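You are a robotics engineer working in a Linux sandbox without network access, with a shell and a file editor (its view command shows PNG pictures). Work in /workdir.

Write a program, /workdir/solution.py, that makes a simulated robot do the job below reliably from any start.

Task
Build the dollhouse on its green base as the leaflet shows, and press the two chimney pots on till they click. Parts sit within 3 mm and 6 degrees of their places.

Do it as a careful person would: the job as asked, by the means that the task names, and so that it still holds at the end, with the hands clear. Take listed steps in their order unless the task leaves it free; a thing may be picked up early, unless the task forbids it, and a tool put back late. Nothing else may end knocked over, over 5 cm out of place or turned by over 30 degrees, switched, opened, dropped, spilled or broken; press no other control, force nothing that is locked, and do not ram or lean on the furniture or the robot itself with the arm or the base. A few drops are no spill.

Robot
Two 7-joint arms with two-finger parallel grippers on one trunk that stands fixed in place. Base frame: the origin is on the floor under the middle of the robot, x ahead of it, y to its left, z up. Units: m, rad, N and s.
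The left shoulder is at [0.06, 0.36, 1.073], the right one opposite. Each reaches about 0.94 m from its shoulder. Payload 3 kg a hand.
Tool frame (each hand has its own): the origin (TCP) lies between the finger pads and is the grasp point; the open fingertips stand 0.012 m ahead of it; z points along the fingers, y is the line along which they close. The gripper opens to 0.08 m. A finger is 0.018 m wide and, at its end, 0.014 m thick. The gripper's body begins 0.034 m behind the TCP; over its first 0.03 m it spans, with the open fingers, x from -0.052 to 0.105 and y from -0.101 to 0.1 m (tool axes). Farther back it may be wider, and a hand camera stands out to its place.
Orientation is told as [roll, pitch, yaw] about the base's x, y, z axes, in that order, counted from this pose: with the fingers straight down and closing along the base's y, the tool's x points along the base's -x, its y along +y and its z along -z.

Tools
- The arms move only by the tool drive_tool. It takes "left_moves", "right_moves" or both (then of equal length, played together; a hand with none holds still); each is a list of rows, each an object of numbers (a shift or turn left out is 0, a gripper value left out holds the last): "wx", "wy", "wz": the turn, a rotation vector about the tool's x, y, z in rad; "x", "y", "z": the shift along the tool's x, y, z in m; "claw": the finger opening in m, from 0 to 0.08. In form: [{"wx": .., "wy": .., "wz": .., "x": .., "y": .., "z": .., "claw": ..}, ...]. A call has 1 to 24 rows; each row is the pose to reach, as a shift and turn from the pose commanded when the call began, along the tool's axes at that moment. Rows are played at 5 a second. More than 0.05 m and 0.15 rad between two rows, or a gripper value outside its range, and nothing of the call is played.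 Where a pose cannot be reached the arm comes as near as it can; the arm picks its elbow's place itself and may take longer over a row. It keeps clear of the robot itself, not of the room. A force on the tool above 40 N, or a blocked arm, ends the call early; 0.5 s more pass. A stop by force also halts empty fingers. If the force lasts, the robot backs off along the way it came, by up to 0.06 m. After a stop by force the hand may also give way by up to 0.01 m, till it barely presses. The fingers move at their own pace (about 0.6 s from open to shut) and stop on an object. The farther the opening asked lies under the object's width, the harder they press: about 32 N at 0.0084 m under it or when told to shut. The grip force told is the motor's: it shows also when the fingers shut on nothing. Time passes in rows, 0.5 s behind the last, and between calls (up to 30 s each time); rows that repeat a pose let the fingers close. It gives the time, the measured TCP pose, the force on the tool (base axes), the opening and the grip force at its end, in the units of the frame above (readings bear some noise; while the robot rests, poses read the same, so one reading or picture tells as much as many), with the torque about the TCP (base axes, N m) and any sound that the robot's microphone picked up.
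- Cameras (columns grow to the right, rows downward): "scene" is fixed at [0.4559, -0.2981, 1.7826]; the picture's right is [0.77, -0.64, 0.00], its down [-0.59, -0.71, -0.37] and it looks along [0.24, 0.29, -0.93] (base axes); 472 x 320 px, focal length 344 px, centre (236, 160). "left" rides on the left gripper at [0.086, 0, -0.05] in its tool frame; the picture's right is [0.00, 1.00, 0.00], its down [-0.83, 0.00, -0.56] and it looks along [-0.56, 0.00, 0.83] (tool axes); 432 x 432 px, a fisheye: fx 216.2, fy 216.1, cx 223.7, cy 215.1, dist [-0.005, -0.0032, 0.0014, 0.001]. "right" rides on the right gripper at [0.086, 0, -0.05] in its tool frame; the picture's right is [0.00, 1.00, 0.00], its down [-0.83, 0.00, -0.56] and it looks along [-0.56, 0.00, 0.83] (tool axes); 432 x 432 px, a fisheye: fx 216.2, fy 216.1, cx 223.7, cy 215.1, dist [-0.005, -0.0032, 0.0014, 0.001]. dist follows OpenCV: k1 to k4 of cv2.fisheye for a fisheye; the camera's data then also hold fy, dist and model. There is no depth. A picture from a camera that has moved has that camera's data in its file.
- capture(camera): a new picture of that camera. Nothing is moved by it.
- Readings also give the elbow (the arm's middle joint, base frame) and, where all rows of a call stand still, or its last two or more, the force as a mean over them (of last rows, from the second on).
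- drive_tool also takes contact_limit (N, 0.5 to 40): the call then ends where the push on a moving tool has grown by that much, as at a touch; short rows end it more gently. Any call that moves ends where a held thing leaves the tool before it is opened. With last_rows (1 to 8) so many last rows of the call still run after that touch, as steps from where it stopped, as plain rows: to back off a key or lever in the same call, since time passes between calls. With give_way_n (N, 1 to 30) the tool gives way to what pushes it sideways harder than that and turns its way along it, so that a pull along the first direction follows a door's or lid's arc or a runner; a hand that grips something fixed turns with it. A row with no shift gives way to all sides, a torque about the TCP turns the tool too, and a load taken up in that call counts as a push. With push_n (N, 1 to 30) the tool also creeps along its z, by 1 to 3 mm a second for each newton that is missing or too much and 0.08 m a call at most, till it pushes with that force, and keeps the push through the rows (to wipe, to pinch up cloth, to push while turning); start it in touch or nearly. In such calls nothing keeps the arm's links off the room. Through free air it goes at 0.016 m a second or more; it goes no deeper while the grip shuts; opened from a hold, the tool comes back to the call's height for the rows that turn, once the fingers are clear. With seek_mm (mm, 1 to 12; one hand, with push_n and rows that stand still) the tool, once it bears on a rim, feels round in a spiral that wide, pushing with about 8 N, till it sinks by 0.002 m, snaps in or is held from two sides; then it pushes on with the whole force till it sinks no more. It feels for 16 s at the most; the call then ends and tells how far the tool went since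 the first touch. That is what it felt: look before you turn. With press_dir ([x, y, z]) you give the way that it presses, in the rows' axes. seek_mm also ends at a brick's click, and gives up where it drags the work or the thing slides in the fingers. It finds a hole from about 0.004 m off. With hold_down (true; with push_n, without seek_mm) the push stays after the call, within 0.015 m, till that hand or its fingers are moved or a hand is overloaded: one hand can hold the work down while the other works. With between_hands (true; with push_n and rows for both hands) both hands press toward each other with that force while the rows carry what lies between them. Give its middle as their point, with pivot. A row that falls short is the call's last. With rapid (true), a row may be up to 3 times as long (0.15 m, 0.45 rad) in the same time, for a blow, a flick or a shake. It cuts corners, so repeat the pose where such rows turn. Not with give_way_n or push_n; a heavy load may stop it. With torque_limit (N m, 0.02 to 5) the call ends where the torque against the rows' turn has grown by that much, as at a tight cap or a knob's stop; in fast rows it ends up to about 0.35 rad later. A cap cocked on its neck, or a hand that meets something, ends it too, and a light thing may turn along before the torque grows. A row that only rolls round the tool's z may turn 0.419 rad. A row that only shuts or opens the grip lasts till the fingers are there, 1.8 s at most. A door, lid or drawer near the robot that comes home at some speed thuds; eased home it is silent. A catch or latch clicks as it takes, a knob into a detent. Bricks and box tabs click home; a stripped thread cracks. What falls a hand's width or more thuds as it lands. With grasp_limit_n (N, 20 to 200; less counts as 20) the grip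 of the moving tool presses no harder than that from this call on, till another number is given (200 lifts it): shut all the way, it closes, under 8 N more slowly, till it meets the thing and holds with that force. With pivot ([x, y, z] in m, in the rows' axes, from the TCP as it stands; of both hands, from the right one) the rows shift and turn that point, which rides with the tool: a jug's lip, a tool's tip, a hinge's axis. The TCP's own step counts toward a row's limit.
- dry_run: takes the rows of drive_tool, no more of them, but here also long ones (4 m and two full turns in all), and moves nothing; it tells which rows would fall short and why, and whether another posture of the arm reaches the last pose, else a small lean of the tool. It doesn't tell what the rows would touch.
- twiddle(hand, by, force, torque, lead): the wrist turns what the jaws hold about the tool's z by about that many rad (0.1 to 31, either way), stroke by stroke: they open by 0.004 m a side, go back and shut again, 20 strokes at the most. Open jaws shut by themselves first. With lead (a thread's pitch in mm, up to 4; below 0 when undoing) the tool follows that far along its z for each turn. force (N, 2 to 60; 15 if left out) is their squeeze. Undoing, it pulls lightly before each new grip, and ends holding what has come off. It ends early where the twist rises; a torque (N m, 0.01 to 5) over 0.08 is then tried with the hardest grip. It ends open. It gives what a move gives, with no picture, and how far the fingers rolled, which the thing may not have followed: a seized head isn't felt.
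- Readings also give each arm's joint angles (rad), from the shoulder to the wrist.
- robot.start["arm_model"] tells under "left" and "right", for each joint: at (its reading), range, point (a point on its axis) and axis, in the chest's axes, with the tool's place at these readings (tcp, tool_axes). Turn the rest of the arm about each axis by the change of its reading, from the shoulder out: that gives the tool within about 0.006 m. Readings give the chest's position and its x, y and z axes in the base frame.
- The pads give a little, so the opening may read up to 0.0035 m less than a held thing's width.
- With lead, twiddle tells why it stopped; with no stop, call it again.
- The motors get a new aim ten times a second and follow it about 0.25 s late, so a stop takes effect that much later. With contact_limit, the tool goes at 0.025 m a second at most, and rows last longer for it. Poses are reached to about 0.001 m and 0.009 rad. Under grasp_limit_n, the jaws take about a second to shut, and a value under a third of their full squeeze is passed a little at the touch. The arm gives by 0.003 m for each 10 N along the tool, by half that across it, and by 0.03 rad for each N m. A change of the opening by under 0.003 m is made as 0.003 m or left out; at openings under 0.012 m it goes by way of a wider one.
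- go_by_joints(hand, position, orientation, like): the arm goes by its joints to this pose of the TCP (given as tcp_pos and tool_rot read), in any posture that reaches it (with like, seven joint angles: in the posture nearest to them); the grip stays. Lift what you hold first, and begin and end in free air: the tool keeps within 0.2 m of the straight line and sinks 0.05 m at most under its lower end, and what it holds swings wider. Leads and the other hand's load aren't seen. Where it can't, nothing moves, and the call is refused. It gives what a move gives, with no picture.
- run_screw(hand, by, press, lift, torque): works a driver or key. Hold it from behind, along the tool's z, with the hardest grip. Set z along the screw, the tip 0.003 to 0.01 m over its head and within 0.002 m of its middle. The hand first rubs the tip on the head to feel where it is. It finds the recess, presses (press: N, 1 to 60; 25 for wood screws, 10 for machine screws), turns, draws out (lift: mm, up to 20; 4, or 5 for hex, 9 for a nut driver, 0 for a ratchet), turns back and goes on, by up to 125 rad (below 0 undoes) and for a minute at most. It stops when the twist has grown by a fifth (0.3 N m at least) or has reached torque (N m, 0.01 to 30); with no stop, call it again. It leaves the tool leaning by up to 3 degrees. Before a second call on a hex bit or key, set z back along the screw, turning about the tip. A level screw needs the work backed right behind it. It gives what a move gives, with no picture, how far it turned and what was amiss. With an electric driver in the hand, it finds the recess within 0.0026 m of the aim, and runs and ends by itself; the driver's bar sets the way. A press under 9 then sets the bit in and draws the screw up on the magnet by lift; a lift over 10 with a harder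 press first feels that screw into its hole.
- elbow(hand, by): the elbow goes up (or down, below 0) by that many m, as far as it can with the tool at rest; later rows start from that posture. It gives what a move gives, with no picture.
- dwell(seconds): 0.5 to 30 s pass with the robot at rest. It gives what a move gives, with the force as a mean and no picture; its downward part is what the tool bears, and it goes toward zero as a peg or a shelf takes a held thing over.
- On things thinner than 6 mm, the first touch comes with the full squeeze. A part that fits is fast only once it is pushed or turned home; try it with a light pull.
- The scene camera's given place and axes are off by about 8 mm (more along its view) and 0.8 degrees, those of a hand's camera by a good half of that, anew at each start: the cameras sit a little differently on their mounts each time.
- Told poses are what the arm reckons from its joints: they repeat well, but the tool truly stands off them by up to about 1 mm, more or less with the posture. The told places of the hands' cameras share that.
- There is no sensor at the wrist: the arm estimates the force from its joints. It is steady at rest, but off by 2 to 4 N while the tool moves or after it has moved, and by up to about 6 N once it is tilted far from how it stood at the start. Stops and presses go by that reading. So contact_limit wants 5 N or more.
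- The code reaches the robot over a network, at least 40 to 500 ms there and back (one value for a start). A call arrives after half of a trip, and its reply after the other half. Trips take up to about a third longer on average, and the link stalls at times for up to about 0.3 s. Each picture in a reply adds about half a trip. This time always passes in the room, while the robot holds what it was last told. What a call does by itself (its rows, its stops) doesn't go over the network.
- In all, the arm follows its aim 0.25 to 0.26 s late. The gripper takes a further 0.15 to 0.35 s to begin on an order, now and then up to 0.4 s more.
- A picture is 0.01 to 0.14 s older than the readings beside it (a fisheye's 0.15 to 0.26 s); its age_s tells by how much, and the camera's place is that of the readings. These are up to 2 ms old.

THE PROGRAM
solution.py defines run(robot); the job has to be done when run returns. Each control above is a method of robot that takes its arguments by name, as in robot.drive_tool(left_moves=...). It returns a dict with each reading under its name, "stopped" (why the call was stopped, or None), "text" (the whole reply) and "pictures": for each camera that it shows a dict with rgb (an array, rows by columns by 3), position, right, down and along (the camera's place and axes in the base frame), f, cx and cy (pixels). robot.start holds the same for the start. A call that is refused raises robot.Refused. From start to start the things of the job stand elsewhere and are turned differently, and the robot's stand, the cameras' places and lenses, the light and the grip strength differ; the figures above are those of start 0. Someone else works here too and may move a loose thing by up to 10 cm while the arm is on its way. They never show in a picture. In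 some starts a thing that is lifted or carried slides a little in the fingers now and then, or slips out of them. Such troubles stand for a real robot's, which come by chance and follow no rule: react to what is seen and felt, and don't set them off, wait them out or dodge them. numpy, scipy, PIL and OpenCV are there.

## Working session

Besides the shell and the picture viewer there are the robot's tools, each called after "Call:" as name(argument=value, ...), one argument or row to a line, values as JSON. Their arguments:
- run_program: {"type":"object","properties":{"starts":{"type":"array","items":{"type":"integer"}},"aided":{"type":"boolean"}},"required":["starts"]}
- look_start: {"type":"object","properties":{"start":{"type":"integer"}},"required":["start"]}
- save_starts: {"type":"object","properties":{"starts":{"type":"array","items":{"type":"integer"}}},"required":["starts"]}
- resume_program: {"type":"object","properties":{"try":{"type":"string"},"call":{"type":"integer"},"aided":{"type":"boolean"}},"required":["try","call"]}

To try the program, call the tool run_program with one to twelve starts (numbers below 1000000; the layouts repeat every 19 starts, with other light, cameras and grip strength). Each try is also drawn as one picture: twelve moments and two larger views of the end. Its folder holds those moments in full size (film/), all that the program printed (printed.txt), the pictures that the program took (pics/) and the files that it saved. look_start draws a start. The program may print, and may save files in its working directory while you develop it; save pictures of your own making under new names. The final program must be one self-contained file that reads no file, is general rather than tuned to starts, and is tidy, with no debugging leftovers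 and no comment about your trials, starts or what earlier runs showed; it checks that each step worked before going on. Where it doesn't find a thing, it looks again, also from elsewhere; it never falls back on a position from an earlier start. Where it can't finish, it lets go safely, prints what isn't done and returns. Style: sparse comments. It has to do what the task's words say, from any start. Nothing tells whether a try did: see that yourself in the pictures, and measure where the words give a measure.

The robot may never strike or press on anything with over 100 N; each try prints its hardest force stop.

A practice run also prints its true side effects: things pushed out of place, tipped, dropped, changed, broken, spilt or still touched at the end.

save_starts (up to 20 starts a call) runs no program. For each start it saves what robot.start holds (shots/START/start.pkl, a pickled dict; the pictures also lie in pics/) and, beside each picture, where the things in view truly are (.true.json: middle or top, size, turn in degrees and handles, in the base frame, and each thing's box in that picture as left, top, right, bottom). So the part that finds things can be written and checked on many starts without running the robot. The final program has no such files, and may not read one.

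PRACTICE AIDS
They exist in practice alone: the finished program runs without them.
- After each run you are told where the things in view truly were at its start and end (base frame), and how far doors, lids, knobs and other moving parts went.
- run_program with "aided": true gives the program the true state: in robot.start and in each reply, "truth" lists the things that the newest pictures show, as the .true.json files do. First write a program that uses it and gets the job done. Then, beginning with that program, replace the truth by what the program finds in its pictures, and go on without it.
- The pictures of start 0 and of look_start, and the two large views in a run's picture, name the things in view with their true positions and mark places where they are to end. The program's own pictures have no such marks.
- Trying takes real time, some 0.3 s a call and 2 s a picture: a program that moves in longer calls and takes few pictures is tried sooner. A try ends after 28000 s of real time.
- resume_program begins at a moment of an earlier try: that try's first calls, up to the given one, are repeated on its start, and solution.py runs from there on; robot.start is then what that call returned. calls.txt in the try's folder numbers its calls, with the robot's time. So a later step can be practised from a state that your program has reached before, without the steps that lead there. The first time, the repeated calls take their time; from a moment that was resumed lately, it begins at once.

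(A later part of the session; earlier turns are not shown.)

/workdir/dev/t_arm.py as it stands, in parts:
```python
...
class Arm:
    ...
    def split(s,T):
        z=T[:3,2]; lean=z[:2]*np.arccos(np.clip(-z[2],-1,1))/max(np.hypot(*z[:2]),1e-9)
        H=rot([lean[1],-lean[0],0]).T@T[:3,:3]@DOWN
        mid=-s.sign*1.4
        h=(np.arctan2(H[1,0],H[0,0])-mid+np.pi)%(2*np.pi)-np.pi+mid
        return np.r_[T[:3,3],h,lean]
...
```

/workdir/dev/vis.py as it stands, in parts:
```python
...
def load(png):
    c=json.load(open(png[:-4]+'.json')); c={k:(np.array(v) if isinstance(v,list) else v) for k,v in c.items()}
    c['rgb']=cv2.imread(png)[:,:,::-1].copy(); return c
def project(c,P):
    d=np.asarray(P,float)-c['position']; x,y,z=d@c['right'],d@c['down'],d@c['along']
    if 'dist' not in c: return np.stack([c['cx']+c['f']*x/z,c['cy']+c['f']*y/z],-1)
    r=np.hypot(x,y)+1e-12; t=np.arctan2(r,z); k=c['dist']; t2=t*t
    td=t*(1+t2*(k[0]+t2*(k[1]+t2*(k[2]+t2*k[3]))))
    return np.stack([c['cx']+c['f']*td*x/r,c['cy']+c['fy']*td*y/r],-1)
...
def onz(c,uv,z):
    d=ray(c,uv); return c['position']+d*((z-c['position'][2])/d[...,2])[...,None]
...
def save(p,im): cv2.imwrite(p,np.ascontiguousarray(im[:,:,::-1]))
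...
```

View /workdir/v/a.png

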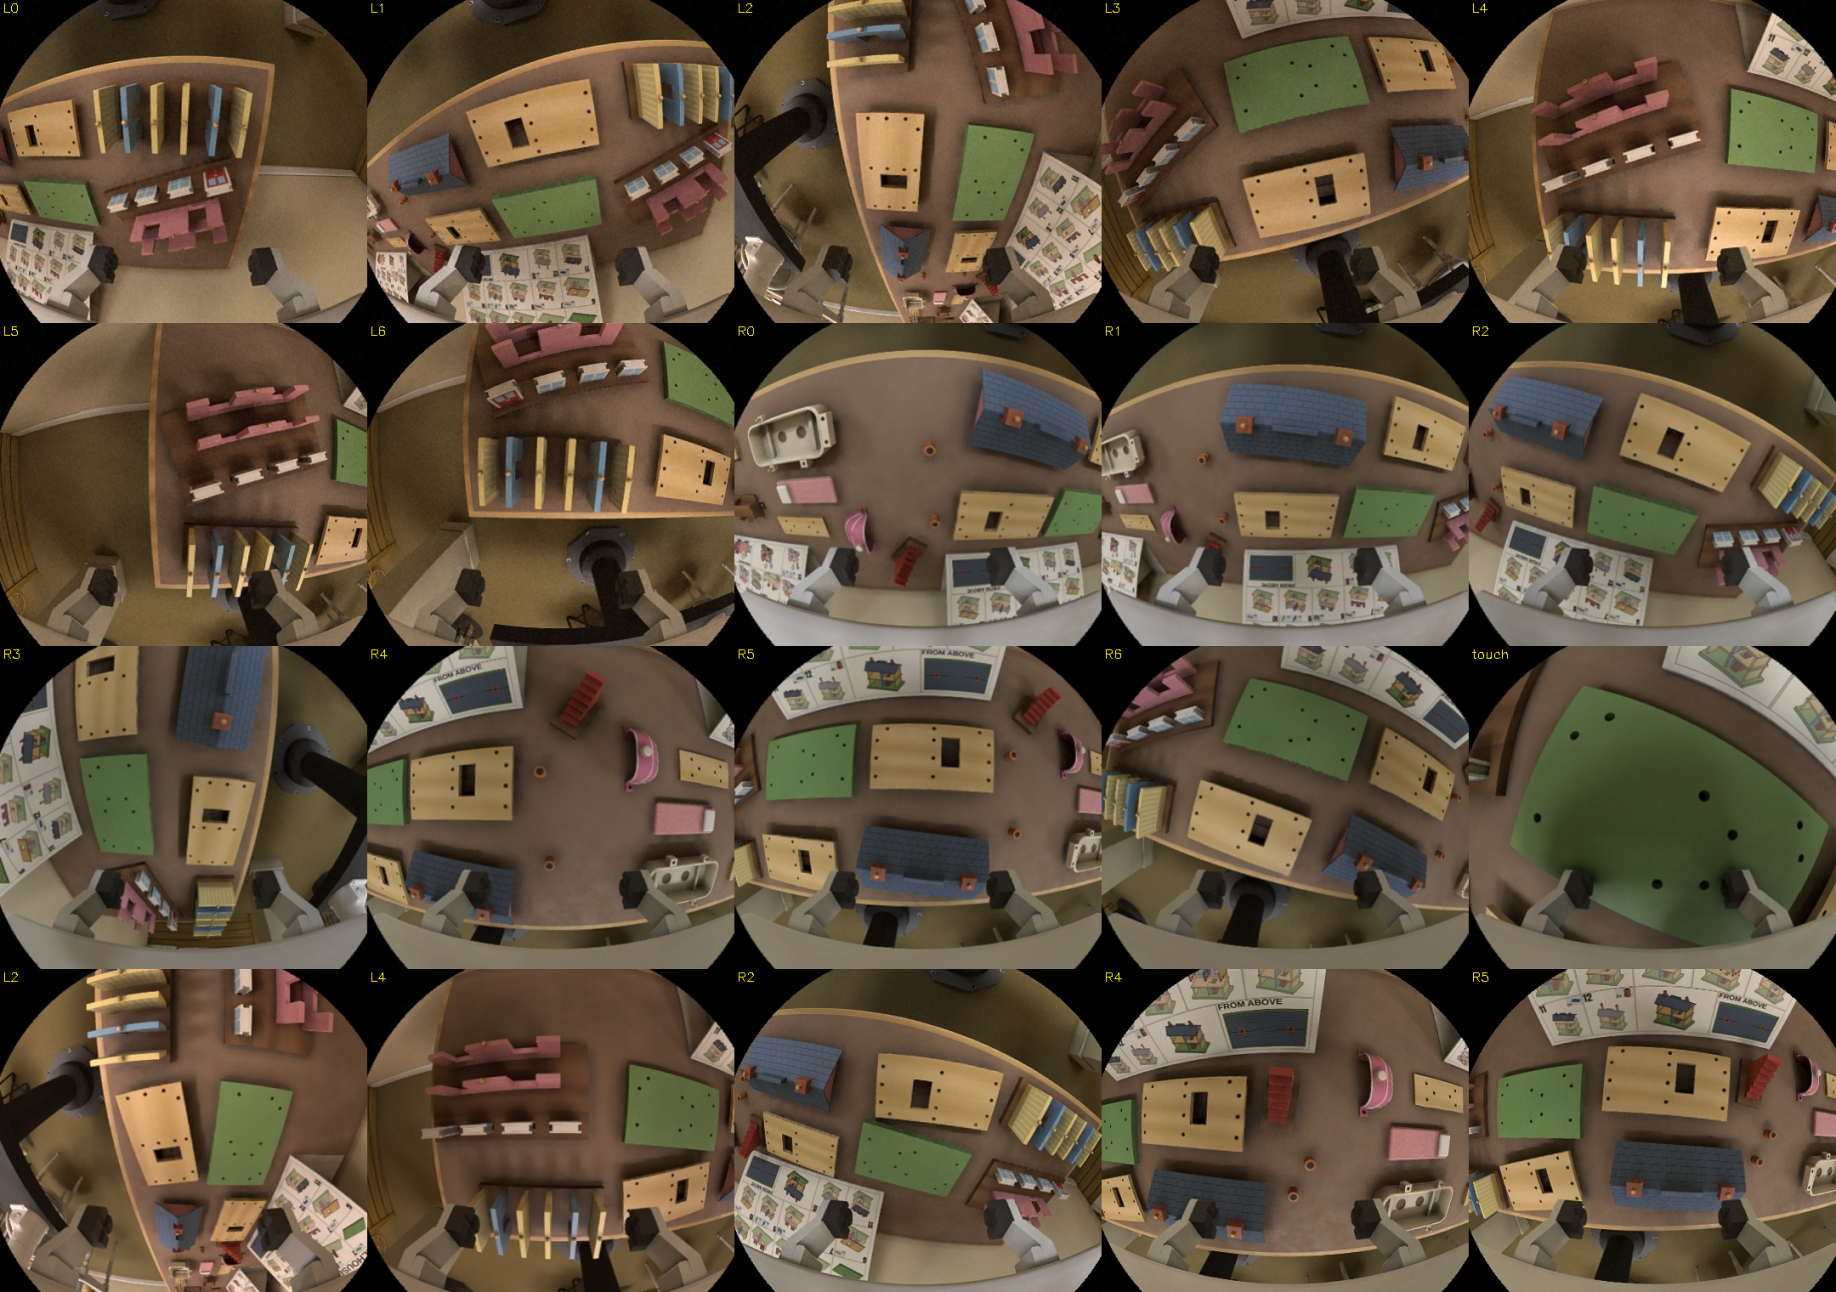

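Call:
run_program(
  starts=[21,41,62,83],
  aided=true,
)

```text
start 21: the program ran to its end; ended at 64 s after 43 calls; force stops 1, the hardest at 40 N; side effects: none; picture: runs/012_start21/film.png
truly, at the start (base frame, m): house base middle [0.815, -0.023, 0.729], turned -94.0 degrees; staircase middle [0.849, -0.452, 0.764], turned -90.0 degrees; door wall middle [0.835, 0.303, 0.769], turned -93.0 degrees; toy door middle [0.777, 0.408, 0.756], turned -93.0 degrees; toy window middle [0.773, 0.34, 0.746], turned -93.0 degrees; side wall middle [0.621, 0.402, 0.769], turned 14.0 degrees; inner wall middle [0.631, 0.365, 0.769], turned 14.0 degrees; side wall middle [0.64, 0.328, 0.769], turned 14.0 degrees; house floor middle [0.625, 0.03, 0.742], turned -102.0 degrees; window wall middle [0.885, 0.3, 0.769], turned -93.0 degrees; toy window middle [0.77, 0.272, 0.746], turned -93.0 degrees; toy window middle [0.767, 0.204, 0.746], turned -93.0 degrees; side wall middle [0.649, 0.291, 0.769], turned 14.0 degrees; inner wall middle [0.659, 0.254, 0.769], turned 14.0 degrees; side wall middle [0.668, 0.217, 0.769], turned 14.0 degrees; house floor middle [0.821, -0.259, 0.742], turned -86.0 degrees
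truly, at the end (base frame, m): house base middle [0.807, -0.013, 0.729], turned -96.0 degrees; staircase middle [0.849, -0.452, 0.764], turned -90.0 degrees; door wall middle [0.835, 0.303, 0.769], turned -93.0 degrees; toy door middle [0.777, 0.408, 0.756], turned -93.0 degrees; toy window middle [0.773, 0.34, 0.746], turned -93.0 degrees; side wall middle [0.621, 0.402, 0.769], turned 14.0 degrees; inner wall middle [0.631, 0.365, 0.769], turned 14.0 degrees; side wall middle [0.64, 0.328, 0.769], turned 14.0 degrees; house floor middle [0.625, 0.03, 0.742], turned -102.0 degrees; window wall middle [0.885, 0.3, 0.769], turned -93.0 degrees; toy window middle [0.77, 0.272, 0.746], turned -93.0 degrees; toy window middle [0.767, 0.204, 0.746], turned -93.0 degrees; side wall middle [0.649, 0.291, 0.769], turned 14.0 degrees; inner wall middle [0.659, 0.254, 0.769], turned 14.0 degrees; side wall middle [0.668, 0.217, 0.769], turned 14.0 degrees; house floor middle [0.821, -0.259, 0.742], turned -86.0 degrees
base [0.815, -0.023, 0.729] -94.0
base [0.815, -0.023, 0.729] -94.0
base [0.815, -0.023, 0.729] -94.0
STOP stopped in row 8 (right hand): the force on the tool passed its limit at 40 N (the readings are from after the stop); the commanded pose is now the measured one
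touch [ 0.7811 -0.0202  0.7527] [-1.   0.8 -0.2]
press (array([0.6, 0.7, 4.7]), array([ 2., -5., -0.])) [-2.6  0.   7.1]
base [0.815, -0.023, 0.729] -94.0
drag (array([ 0.7, -1.4,  0.2]), array([ 0., -0., -2.])) [-0.8 -2.1  6. ] [ 0.7704 -0.0009  0.7526]
base [0.813, -0.02, 0.729] -95.0
drag (array([-0.5,  0.1, -0.3]), array([-7., -4.,  1.])) [-0.1 -0.9  5.9] [0.7579 0.0192 0.7523]
base [0.807, -0.013, 0.729] -96.0
(array([-0.2,  0.4, -4.3]), array([8., 7., 1.]))
base [0.807, -0.013, 0.729] -96.0
t: 63.6
left_tcp_pos: [0.5007, 0.3995, 1.0002]
left_tool_rot: [0.002, 0.0, 3.138]
left_contact_force: [0.8, 0.7, 1.2]
left_torque: [-0.06, 0.09, 0.1]
left_width: 0.0799
left_gripper_force: 0.0
left_joint angles: [-0.7, -0.264, 0.606, 2.508, 0.199, 0.862, -3.386]
left_elbow: [0.077, 0.3131, 1.396]
right_tcp_pos: [0.7577, 0.0196, 0.798]
right_tool_rot: [-0.002, 0.504, -2.817]
right_contact_force: [-0.2, -2.3, 0.6]
right_torque: [0.12, 0.05, -0.13]
right_width: 0.0799
right_gripper_force: 0.0
right_joint angles: [0.284, 1.012, 0.232, 1.405, -0.775, 0.305, -2.41]
right_elbow: [0.3529, -0.255, 1.172]
right joints allow a turn about the tool's z of: [5.585, -1.396]
chest position: [0.0, -0.0, 1.073]
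chest axes: [[1.0, 0.0, 0.0], [0.0, 1.0, 0.0], [0.0, 0.0, 1.0]]
stops so far: 1, the hardest at 40 N

start 41: the program ran to its end; ended at 48 s after 43 calls; force stops 0; side effects: none; picture: runs/012_start41/film.png
truly, at the start (base frame, m): house base middle [0.804, -0.037, 0.729], turned -91.0 degrees; staircase middle [0.837, -0.437, 0.764], turned -90.0 degrees; door wall middle [0.845, 0.289, 0.769], turned -90.0 degrees; toy door middle [0.782, 0.391, 0.756], turned -90.0 degrees; toy window middle [0.782, 0.323, 0.746], turned -90.0 degrees; side wall middle [0.629, 0.335, 0.769], turned 12.0 degrees; inner wall middle [0.637, 0.298, 0.769], turned 12.0 degrees; side wall middle [0.645, 0.26, 0.769], turned 12.0 degrees; house floor middle [0.618, -0.015, 0.742], turned -97.0 degrees; window wall middle [0.895, 0.289, 0.769], turned -90.0 degrees; toy window middle [0.782, 0.255, 0.746], turned -90.0 degrees; toy window middle [0.782, 0.187, 0.746], turned -90.0 degrees; side wall middle [0.653, 0.223, 0.769], turned 12.0 degrees; inner wall middle [0.661, 0.186, 0.769], turned 12.0 degrees; side wall middle [0.67, 0.149, 0.769], turned 12.0 degrees; house floor middle [0.823, -0.272, 0.742], turned -89.0 degrees
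truly, at the end (base frame, m): house base middle [0.797, -0.027, 0.729], turned -93.0 degrees; staircase middle [0.837, -0.437, 0.764], turned -90.0 degrees; door wall middle [0.845, 0.289, 0.769], turned -90.0 degrees; toy door middle [0.782, 0.391, 0.756], turned -90.0 degrees; toy window middle [0.782, 0.323, 0.746], turned -90.0 degrees; side wall middle [0.629, 0.335, 0.769], turned 12.0 degrees; inner wall middle [0.637, 0.298, 0.769], turned 12.0 degrees; side wall middle [0.645, 0.26, 0.769], turned 12.0 degrees; house floor middle [0.618, -0.015, 0.742], turned -97.0 degrees; window wall middle [0.895, 0.289, 0.769], turned -90.0 degrees; toy window middle [0.782, 0.255, 0.746], turned -90.0 degrees; toy window middle [0.782, 0.187, 0.746], turned -90.0 degrees; side wall middle [0.653, 0.223, 0.769], turned 12.0 degrees; inner wall middle [0.661, 0.186, 0.769], turned 12.0 degrees; side wall middle [0.67, 0.149, 0.769], turned 12.0 degrees; house floor middle [0.823, -0.272, 0.742], turned -89.0 degrees
base [0.804, -0.037, 0.729] -91.0
base [0.804, -0.037, 0.729] -91.0
base [0.804, -0.037, 0.729] -91.0
STOP stopped in row 8 (right hand): the force on the tool changed by as much as was asked; the commanded pose now lies on the row's line, as far along as the tool got
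touch [ 0.7696 -0.0361  0.7531] [-2.4 -1.2  3.1]
press (array([0.4, 0. , 4.9]), array([ 0., -3., -0.])) [-3.2 -1.4  9.3]
base [0.804, -0.037, 0.729] -91.0
drag (array([ 0.7, -0.9,  0.1]), array([ 1., -7., -7.])) [ 1.4 -3.1  7.6] [ 0.7587 -0.017   0.7531]
base [0.801, -0.031, 0.729] -92.0
drag (array([ 1. , -1. , -0.4]), array([-9.,  2., -0.])) [ 0.8 -4.   7.4] [0.7477 0.002  0.7527]
base [0.797, -0.027, 0.729] -93.0
(array([-2.5,  1.1, -4.8]), array([9., 8., 2.]))
base [0.797, -0.027, 0.729] -93.0
t: 47.3
left_tcp_pos: [0.5004, 0.3995, 0.9999]
left_tool_rot: [0.0, 0.0, 3.138]
left_contact_force: [-2.2, 0.3, -1.0]
left_torque: [-0.04, -0.29, 0.07]
left_width: 0.0801
left_gripper_force: 0.0
left_joint angles: [-0.688, -0.264, 0.595, 2.51, 0.192, 0.862, -3.381]
left_elbow: [0.077, 0.3138, 1.3961]
right_tcp_pos: [0.7452, 0.0031, 0.7979]
right_tool_rot: [-0.003, 0.496, -2.838]
right_contact_force: [0.1, 0.7, -1.6]
right_torque: [-0.07, -0.14, 0.03]
right_width: 0.0801
right_gripper_force: 0.1
right_joint angles: [0.236, 0.969, 0.26, 1.491, -0.873, 0.293, -2.321]
right_elbow: [0.352, -0.268, 1.1859]
right joints allow a turn about the tool's z of: [5.585, -1.396]
chest position: [0.0001, -0.0001, 1.073]
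chest axes: [[1.0, 0.0, 0.0], [0.0, 1.0, 0.0], [0.0, 0.0, 1.0]]

start 62: the program ran to its end; ended at 52 s after 43 calls; force stops 0; side effects: none; picture: runs/012_start62/film.png
truly, at the start (base frame, m): house base middle [0.809, 0.001, 0.729], turned -93.0 degrees; staircase middle [0.839, -0.427, 0.764], turned -81.0 degrees; door wall middle [0.878, 0.273, 0.769], turned -92.0 degrees; toy door middle [0.818, 0.377, 0.756], turned -92.0 degrees; toy window middle [0.816, 0.309, 0.746], turned -92.0 degrees; side wall middle [0.695, 0.373, 0.769], turned -16.0 degrees; inner wall middle [0.684, 0.337, 0.769], turned -16.0 degrees; side wall middle [0.674, 0.3, 0.769], turned -16.0 degrees; house floor middle [0.647, -0.026, 0.742], turned -80.0 degrees; window wall middle [0.928, 0.272, 0.769], turned -92.0 degrees; toy window middle [0.814, 0.241, 0.746], turned -92.0 degrees; toy window middle [0.812, 0.173, 0.746], turned -92.0 degrees; side wall middle [0.663, 0.264, 0.769], turned -16.0 degrees; inner wall middle [0.653, 0.227, 0.769], turned -16.0 degrees; side wall middle [0.642, 0.191, 0.769], turned -16.0 degrees; house floor middle [0.829, -0.264, 0.742], turned -98.0 degrees
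truly, at the end (base frame, m): house base middle [0.792, 0.025, 0.729], turned -97.0 degrees; staircase middle [0.839, -0.427, 0.764], turned -81.0 degrees; door wall middle [0.878, 0.274, 0.769], turned -92.0 degrees; toy door middle [0.818, 0.377, 0.756], turned -92.0 degrees; toy window middle [0.816, 0.309, 0.746], turned -92.0 degrees; side wall middle [0.695, 0.373, 0.769], turned -16.0 degrees; inner wall middle [0.684, 0.337, 0.769], turned -16.0 degrees; side wall middle [0.674, 0.3, 0.769], turned -16.0 degrees; house floor middle [0.647, -0.026, 0.742], turned -80.0 degrees; window wall middle [0.928, 0.272, 0.769], turned -92.0 degrees; toy window middle [0.814, 0.241, 0.746], turned -92.0 degrees; toy window middle [0.812, 0.173, 0.746], turned -92.0 degrees; side wall middle [0.663, 0.264, 0.769], turned -16.0 degrees; inner wall middle [0.653, 0.227, 0.769], turned -16.0 degrees; side wall middle [0.642, 0.191, 0.769], turned -16.0 degrees; house floor middle [0.829, -0.264, 0.742], turned -98.0 degrees
base [0.809, 0.001, 0.729] -93.0
base [0.809, 0.001, 0.729] -93.0
base [0.809, 0.001, 0.729] -93.0
STOP stopped in row 9 (right hand): the force on the tool changed by as much as was asked; the commanded pose now lies on the row's line, as far along as the tool got
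touch [0.7748 0.0033 0.7529] [-2.3  0.8  0. ]
press (array([0.5, 0.3, 4.9]), array([ 1., -3., -1.])) [-4.3 -0.3  7.7]
base [0.809, 0.001, 0.729] -93.0
drag (array([-0.6,  0.9, -0.3]), array([ 1., -2., -2.])) [-1.2  0.3  6.5] [0.7627 0.0245 0.7525]
base [0.802, 0.012, 0.729] -95.0
drag (array([ 1.2, -2.6,  0.2]), array([-1., -2.,  1.])) [-0.1 -2.8  7.1] [0.7519 0.0419 0.7527]
base [0.792, 0.025, 0.729] -97.0
(array([-1.1,  0.8, -5.5]), array([-1.,  5.,  0.]))
base [0.792, 0.025, 0.729] -97.0
t: 51.8
left_tcp_pos: [0.5005, 0.4001, 1.0004]
left_tool_rot: [0.002, 0.005, 3.137]
left_contact_force: [-0.7, -0.4, -0.1]
left_torque: [0.13, -0.14, -0.03]
left_width: 0.08
left_gripper_force: 0.2
left_joint angles: [-0.679, -0.265, 0.585, 2.513, 0.195, 0.855, -3.386]
left_elbow: [0.076, 0.3141, 1.3962]
right_tcp_pos: [0.7508, 0.0427, 0.7972]
right_tool_rot: [0.001, 0.503, -2.789]
right_contact_force: [-1.7, 1.2, -1.9]
right_torque: [-0.29, -0.37, -0.25]
right_width: 0.08
right_gripper_force: 0.0
right_joint angles: [0.3, 1.035, 0.26, 1.37, -0.798, 0.332, -2.409]
right_elbow: [0.352, -0.2471, 1.166]
right joints allow a turn about the tool's z of: [5.585, -1.396]
chest position: [0.0002, 0.0, 1.0729]
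chest axes: [[1.0, 0.0, 0.0], [0.0, 1.0, 0.0], [0.0, 0.0, 1.0]]

start 83: the program ran to its end; ended at 48 s after 43 calls; force stops 0; side effects: none; picture: runs/012_start83/film.png
truly, at the start (base frame, m): house base middle [0.814, -0.003, 0.729], turned -99.0 degrees; staircase middle [0.855, -0.4, 0.764], turned -89.0 degrees; door wall middle [0.849, 0.293, 0.769], turned -89.0 degrees; toy door middle [0.784, 0.394, 0.756], turned -89.0 degrees; toy window middle [0.786, 0.326, 0.746], turned -89.0 degrees; side wall middle [0.624, 0.407, 0.769], turned 16.0 degrees; inner wall middle [0.634, 0.37, 0.769], turned 16.0 degrees; side wall middle [0.645, 0.334, 0.769], turned 16.0 degrees; house floor middle [0.63, 0.041, 0.742], turned -89.0 degrees; window wall middle [0.899, 0.294, 0.769], turned -89.0 degrees; toy window middle [0.787, 0.258, 0.746], turned -89.0 degrees; toy window middle [0.788, 0.19, 0.746], turned -89.0 degrees; side wall middle [0.655, 0.297, 0.769], turned 16.0 degrees; inner wall middle [0.666, 0.261, 0.769], turned 16.0 degrees; side wall middle [0.676, 0.224, 0.769], turned 16.0 degrees; house floor middle [0.813, -0.239, 0.742], turned -90.0 degrees
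truly, at the end (base frame, m): house base middle [0.798, 0.018, 0.729], turned -109.0 degrees; staircase middle [0.855, -0.4, 0.764], turned -89.0 degrees; door wall middle [0.849, 0.293, 0.769], turned -89.0 degrees; toy door middle [0.784, 0.394, 0.756], turned -89.0 degrees; toy window middle [0.786, 0.326, 0.746], turned -89.0 degrees; side wall middle [0.624, 0.407, 0.769], turned 16.0 degrees; inner wall middle [0.634, 0.37, 0.769], turned 16.0 degrees; side wall middle [0.645, 0.334, 0.769], turned 16.0 degrees; house floor middle [0.63, 0.041, 0.742], turned -89.0 degrees; window wall middle [0.899, 0.294, 0.769], turned -89.0 degrees; toy window middle [0.787, 0.258, 0.746], turned -89.0 degrees; toy window middle [0.788, 0.19, 0.746], turned -89.0 degrees; side wall middle [0.655, 0.297, 0.769], turned 16.0 degrees; inner wall middle [0.666, 0.261, 0.769], turned 16.0 degrees; side wall middle [0.676, 0.224, 0.769], turned 16.0 degrees; house floor middle [0.813, -0.239, 0.742], turned -90.0 degrees
base [0.814, -0.003, 0.729] -99.0
base [0.814, -0.003, 0.729] -99.0
base [0.814, -0.003, 0.729] -99.0
STOP stopped in row 8 (right hand): the force on the tool changed by as much as was asked; the commanded pose now lies on the row's line, as far along as the tool got
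touch [0.7804 0.0033 0.7535] [-1.4 -0.9  0.6]
press (array([ 0. , -0.1,  4.9]), array([ 5., -3., -0.])) [-3.  -0.8  7.9]
base [0.814, -0.003, 0.729] -99.0
drag (array([ 0.1, -1.4, -1.1]), array([-14.,  -6.,  -2.])) [-3.4 -4.4  8.1] [0.7685 0.0218 0.7523]
base [0.809, 0.004, 0.729] -102.0
drag (array([ 0.5, -1.2,  0. ]), array([ 3., -2.,  6.])) [-0.8 -5.3  5.7] [0.757  0.0406 0.7523]
base [0.798, 0.018, 0.729] -109.0
(array([-0.9,  1.8, -4. ]), array([10.,  7.,  2.]))
base [0.798, 0.018, 0.729] -109.0
t: 48.3
left_tcp_pos: [0.5003, 0.3998, 1.0008]
left_tool_rot: [-0.002, 0.002, 3.14]
left_contact_force: [1.4, 0.0, 0.3]
left_torque: [0.02, 0.04, 0.02]
left_width: 0.0801
left_gripper_force: 0.0
left_joint angles: [-0.674, -0.264, 0.581, 2.512, 0.188, 0.86, -3.377]
left_elbow: [0.0759, 0.315, 1.3961]
right_tcp_pos: [0.7561, 0.0424, 0.7983]
right_tool_rot: [0.001, 0.501, -2.792]
right_contact_force: [-1.5, 2.9, -3.6]
right_torque: [-0.24, -0.26, 0.04]
right_width: 0.0801
right_gripper_force: 0.1
right_joint angles: [0.309, 1.044, 0.251, 1.349, -0.77, 0.34, -2.429]
right_elbow: [0.3521, -0.2451, 1.163]
right joints allow a turn about the tool's z of: [5.585, -1.396]
chest position: [0.0001, -0.0001, 1.0731]
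chest axes: [[1.0, 0.0, 0.0], [0.0, 1.0, 0.0], [0.0, 0.0, 1.0]]
```

```bash
cd /workdir; tail -n 16 runs/012_start21/calls.txt | cut -c1-150; cat > dev/col.py <<'E'
import sys; sys.path.insert(0,'dev')
from vis import *
import glob
np.set_printoptions(precision=2,suppress=True,linewidth=170)
def samp(c,P):
    uv=project(c,P); ok=(np.hypot(uv[:,0]-223,uv[:,1]-215)<190)&(uv[:,1]<265)
    uv=uv[ok].round().astype(int); return cv2.GaussianBlur(c['rgb'],(0,0),0.7)[uv[:,1],uv[:,0]].astype(float)
def f(x): 
    m=np.median(x,0); return np.array([np.log(m[0]/m[1]),np.log(m[2]/m[1]),m.max()])
for r in sorted(glob.glob('runs/01[12]_*')):
  for s,ns in (('L','L1 L3 L2'),('R','R2 R6 R5')):
    o=[]
    for n in ns.split()[:2]:
        d=pickle.load(open(f'{r}/{n}.pkl','rb')); c=d['pic']
        for nm in ('house base','house floor'):
            P=[]
            for t in d['truth']:
                if t['name']==nm:
                    y=np.radians(t['yaw']); U=np.array([np.cos(y),np.sin(y),0]);V=np.array([-np.sin(y),np.cos(y),0])
                    P+=[np.array(t['centre'])+U*a+V*b+[0,0,t['size'][2]/2] for a in np.linspace(-.07,.07,15) for b in np.linspace(-.04,.04,9)]
            o.append(f(samp(c,np.array(P))))
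        P=np.array([[x,y,0.72] for x in np.linspace(.58,.92,40) for y in np.linspace(-.45,.4,60)])
        o.append(f(samp(c,P)))
    print(r[5:],s,*o)
E
python dev/col.py
```

```text
28 46.0 s drive_tool
29 46.4 s capture
30 48.5 s drive_tool
31 48.8 s capture
32 50.5 s drive_tool
33 51.0 s capture
34 52.5 s drive_tool
35 54.8 s drive_tool
36 56.1 s drive_tool
37 56.6 s capture
38 58.9 s drive_tool
39 59.3 s capture
40 61.5 s drive_tool
41 61.9 s capture
42 63.6 s drive_tool
43 64.0 s capture
011_start0 L [ -0.17  -0.54 117.  ] [  0.22  -0.47 176.  ] [  0.09  -0.29 100.  ] [ -0.17  -0.56 115.  ] [  0.21  -0.45 187.  ] [ 0.08 -0.32 96.  ]
011_start0 R [ -0.21  -0.52 111.  ] [  0.18  -0.45 162.  ] [ 0.03 -0.34 96.  ] [ -0.2   -0.54 108.  ] [  0.19  -0.43 171.  ] [-0.04 -0.42 99.  ]
011_start27 L [ -0.1   -0.54 117.  ] [  0.28  -0.45 197.  ] [  0.21  -0.24 105.  ] [ -0.1   -0.57 111.  ] [  0.28  -0.42 195.  ] [ 0.22 -0.27 96.  ]
011_start27 R [ -0.18  -0.53 107.  ] [  0.2   -0.43 164.  ] [ 0.07 -0.28 89.  ] [ -0.19  -0.56 105.  ] [  0.2   -0.43 171.  ] [ 0.09 -0.3  89.  ]
011_start4 L [ -0.14  -0.56 115.  ] [  0.27  -0.48 182.  ] [ 0.21 -0.24 98.5 ] [-0.13 -0.58 98.  ] [  0.25  -0.43 178.  ] [ 0.18 -0.3  84.  ]
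011_start4 R [ -0.22  -0.5  101.  ] [  0.18  -0.42 158.  ] [ 0.05 -0.27 85.  ] [-0.21 -0.52 94.  ] [  0.18  -0.41 149.  ] [ 0.02 -0.35 84.  ]
012_start21 L [ -0.18  -0.52 119.  ] [  0.22  -0.46 192.  ] [  0.1   -0.26 102.  ] [ -0.18  -0.53 119.  ] [  0.2   -0.39 211.  ] [ 0.08 -0.29 99.  ]
012_start21 R [ -0.22  -0.5  106.  ] [  0.18  -0.43 162.  ] [ 0.05 -0.26 87.5 ] [ -0.22  -0.53 100.  ] [  0.18  -0.4  157.5 ] [ 0.   -0.33 85.  ]
012_start41 L [ -0.19  -0.57 118.  ] [  0.2   -0.48 176.  ] [ 0.14 -0.27 96.  ] [ -0.18  -0.57 119.  ] [  0.19  -0.41 194.  ] [ 0.2  -0.23 89.  ]
012_start41 R [ -0.16  -0.56 121.  ] [  0.22  -0.47 195.  ] [  0.08  -0.34 105.5 ] [ -0.16  -0.58 116.  ] [  0.23  -0.46 180.  ] [  0.1   -0.37 102.5 ]
012_start62 L [ -0.22  -0.5  125.  ] [  0.18  -0.39 173.  ] [ 0.07 -0.22 99.  ] [ -0.23  -0.51 128.  ] [  0.16  -0.33 195.  ] [ 0.11 -0.2  97.  ]
012_start62 R [-0.22 -0.52 98.  ] [  0.19  -0.42 143.  ] [ 0.   -0.32 81.  ] [-0.22 -0.53 95.  ] [  0.19  -0.41 150.  ] [-0.01 -0.34 80.  ]
012_start83 L [ -0.22  -0.52 116.  ] [  0.17  -0.44 172.  ] [ 0.08 -0.25 94.  ] [ -0.22  -0.53 110.  ] [  0.17  -0.41 184.5 ] [ 0.11 -0.25 87.  ]
012_start83 R [ -0.22  -0.53 110.  ] [  0.17  -0.45 165.  ] [ 0.01 -0.33 91.  ] [ -0.22  -0.55 102.  ] [  0.18  -0.42 167.  ] [ 0.03 -0.34 89.  ]
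```

```bash
cd /workdir; cat > dev/col2.py <<'E'
import sys; sys.path.insert(0,'dev')
from vis import *
def plot(files):
    N=800; H=np.zeros((N,N)); C=np.zeros((N,N,3))
    for f in files:
        c=pickle.load(open(f,'rb'))['pic']; im=cv2.GaussianBlur(c['rgb'].astype(np.float32),(0,0),1.0)
        gx=cv2.Sobel(im,-1,1,0)/8; gy=cv2.Sobel(im,-1,0,1)/8; g=np.sqrt((gx**2+gy**2).sum(2))
        v,u=np.mgrid[:432,:432]; P=onz(c,np.stack([u,v],-1),0.74)
        ok=(g<4)&(im.max(2)>30)&(v<265)&(P[...,0]>0.57)&(P[...,0]<0.94)&(abs(P[...,1])<0.5)&(np.hypot(u-223,v-215)<200)
        x=im[ok]+5; a=np.log(x[:,0]/x[:,1]); b=np.log(x[:,2]/x[:,1])
        i=np.clip(((a+0.5)*400).astype(int)//3*3,0,N-1); j=np.clip(((0.6-b)*500).astype(int)//3*3,0,N-1)
        np.add.at(H,(j,i),1); np.add.at(C,(j,i),x)
    im=(C/np.maximum(H,1)[...,None]*1.3).clip(0,255); im[H<3]=0; im=cv2.dilate(im.astype(np.uint8),np.ones((3,3)))
    for a in np.arange(-0.4,1.5,0.2): cv2.line(im,(int((a+.5)*400),0),(int((a+.5)*400),N),(60,60,60)); cv2.putText(im,'%.1f'%a,(int((a+.5)*400),12),0,0.4,(255,255,255))
    for b in np.arange(-1,0.6,0.2): cv2.line(im,(0,int((.6-b)*500)),(N,int((.6-b)*500)),(60,60,60)); cv2.putText(im,'%.1f'%b,(0,int((.6-b)*500)),0,0.4,(255,255,255))
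    return im
import glob
save('v/a.png',np.hstack([plot(glob.glob('runs/006_start0/r*.pkl')),plot(glob.glob('runs/006_start0/l*.pkl'))]))
E
python dev/col2.py
```

```text
(no output)
```

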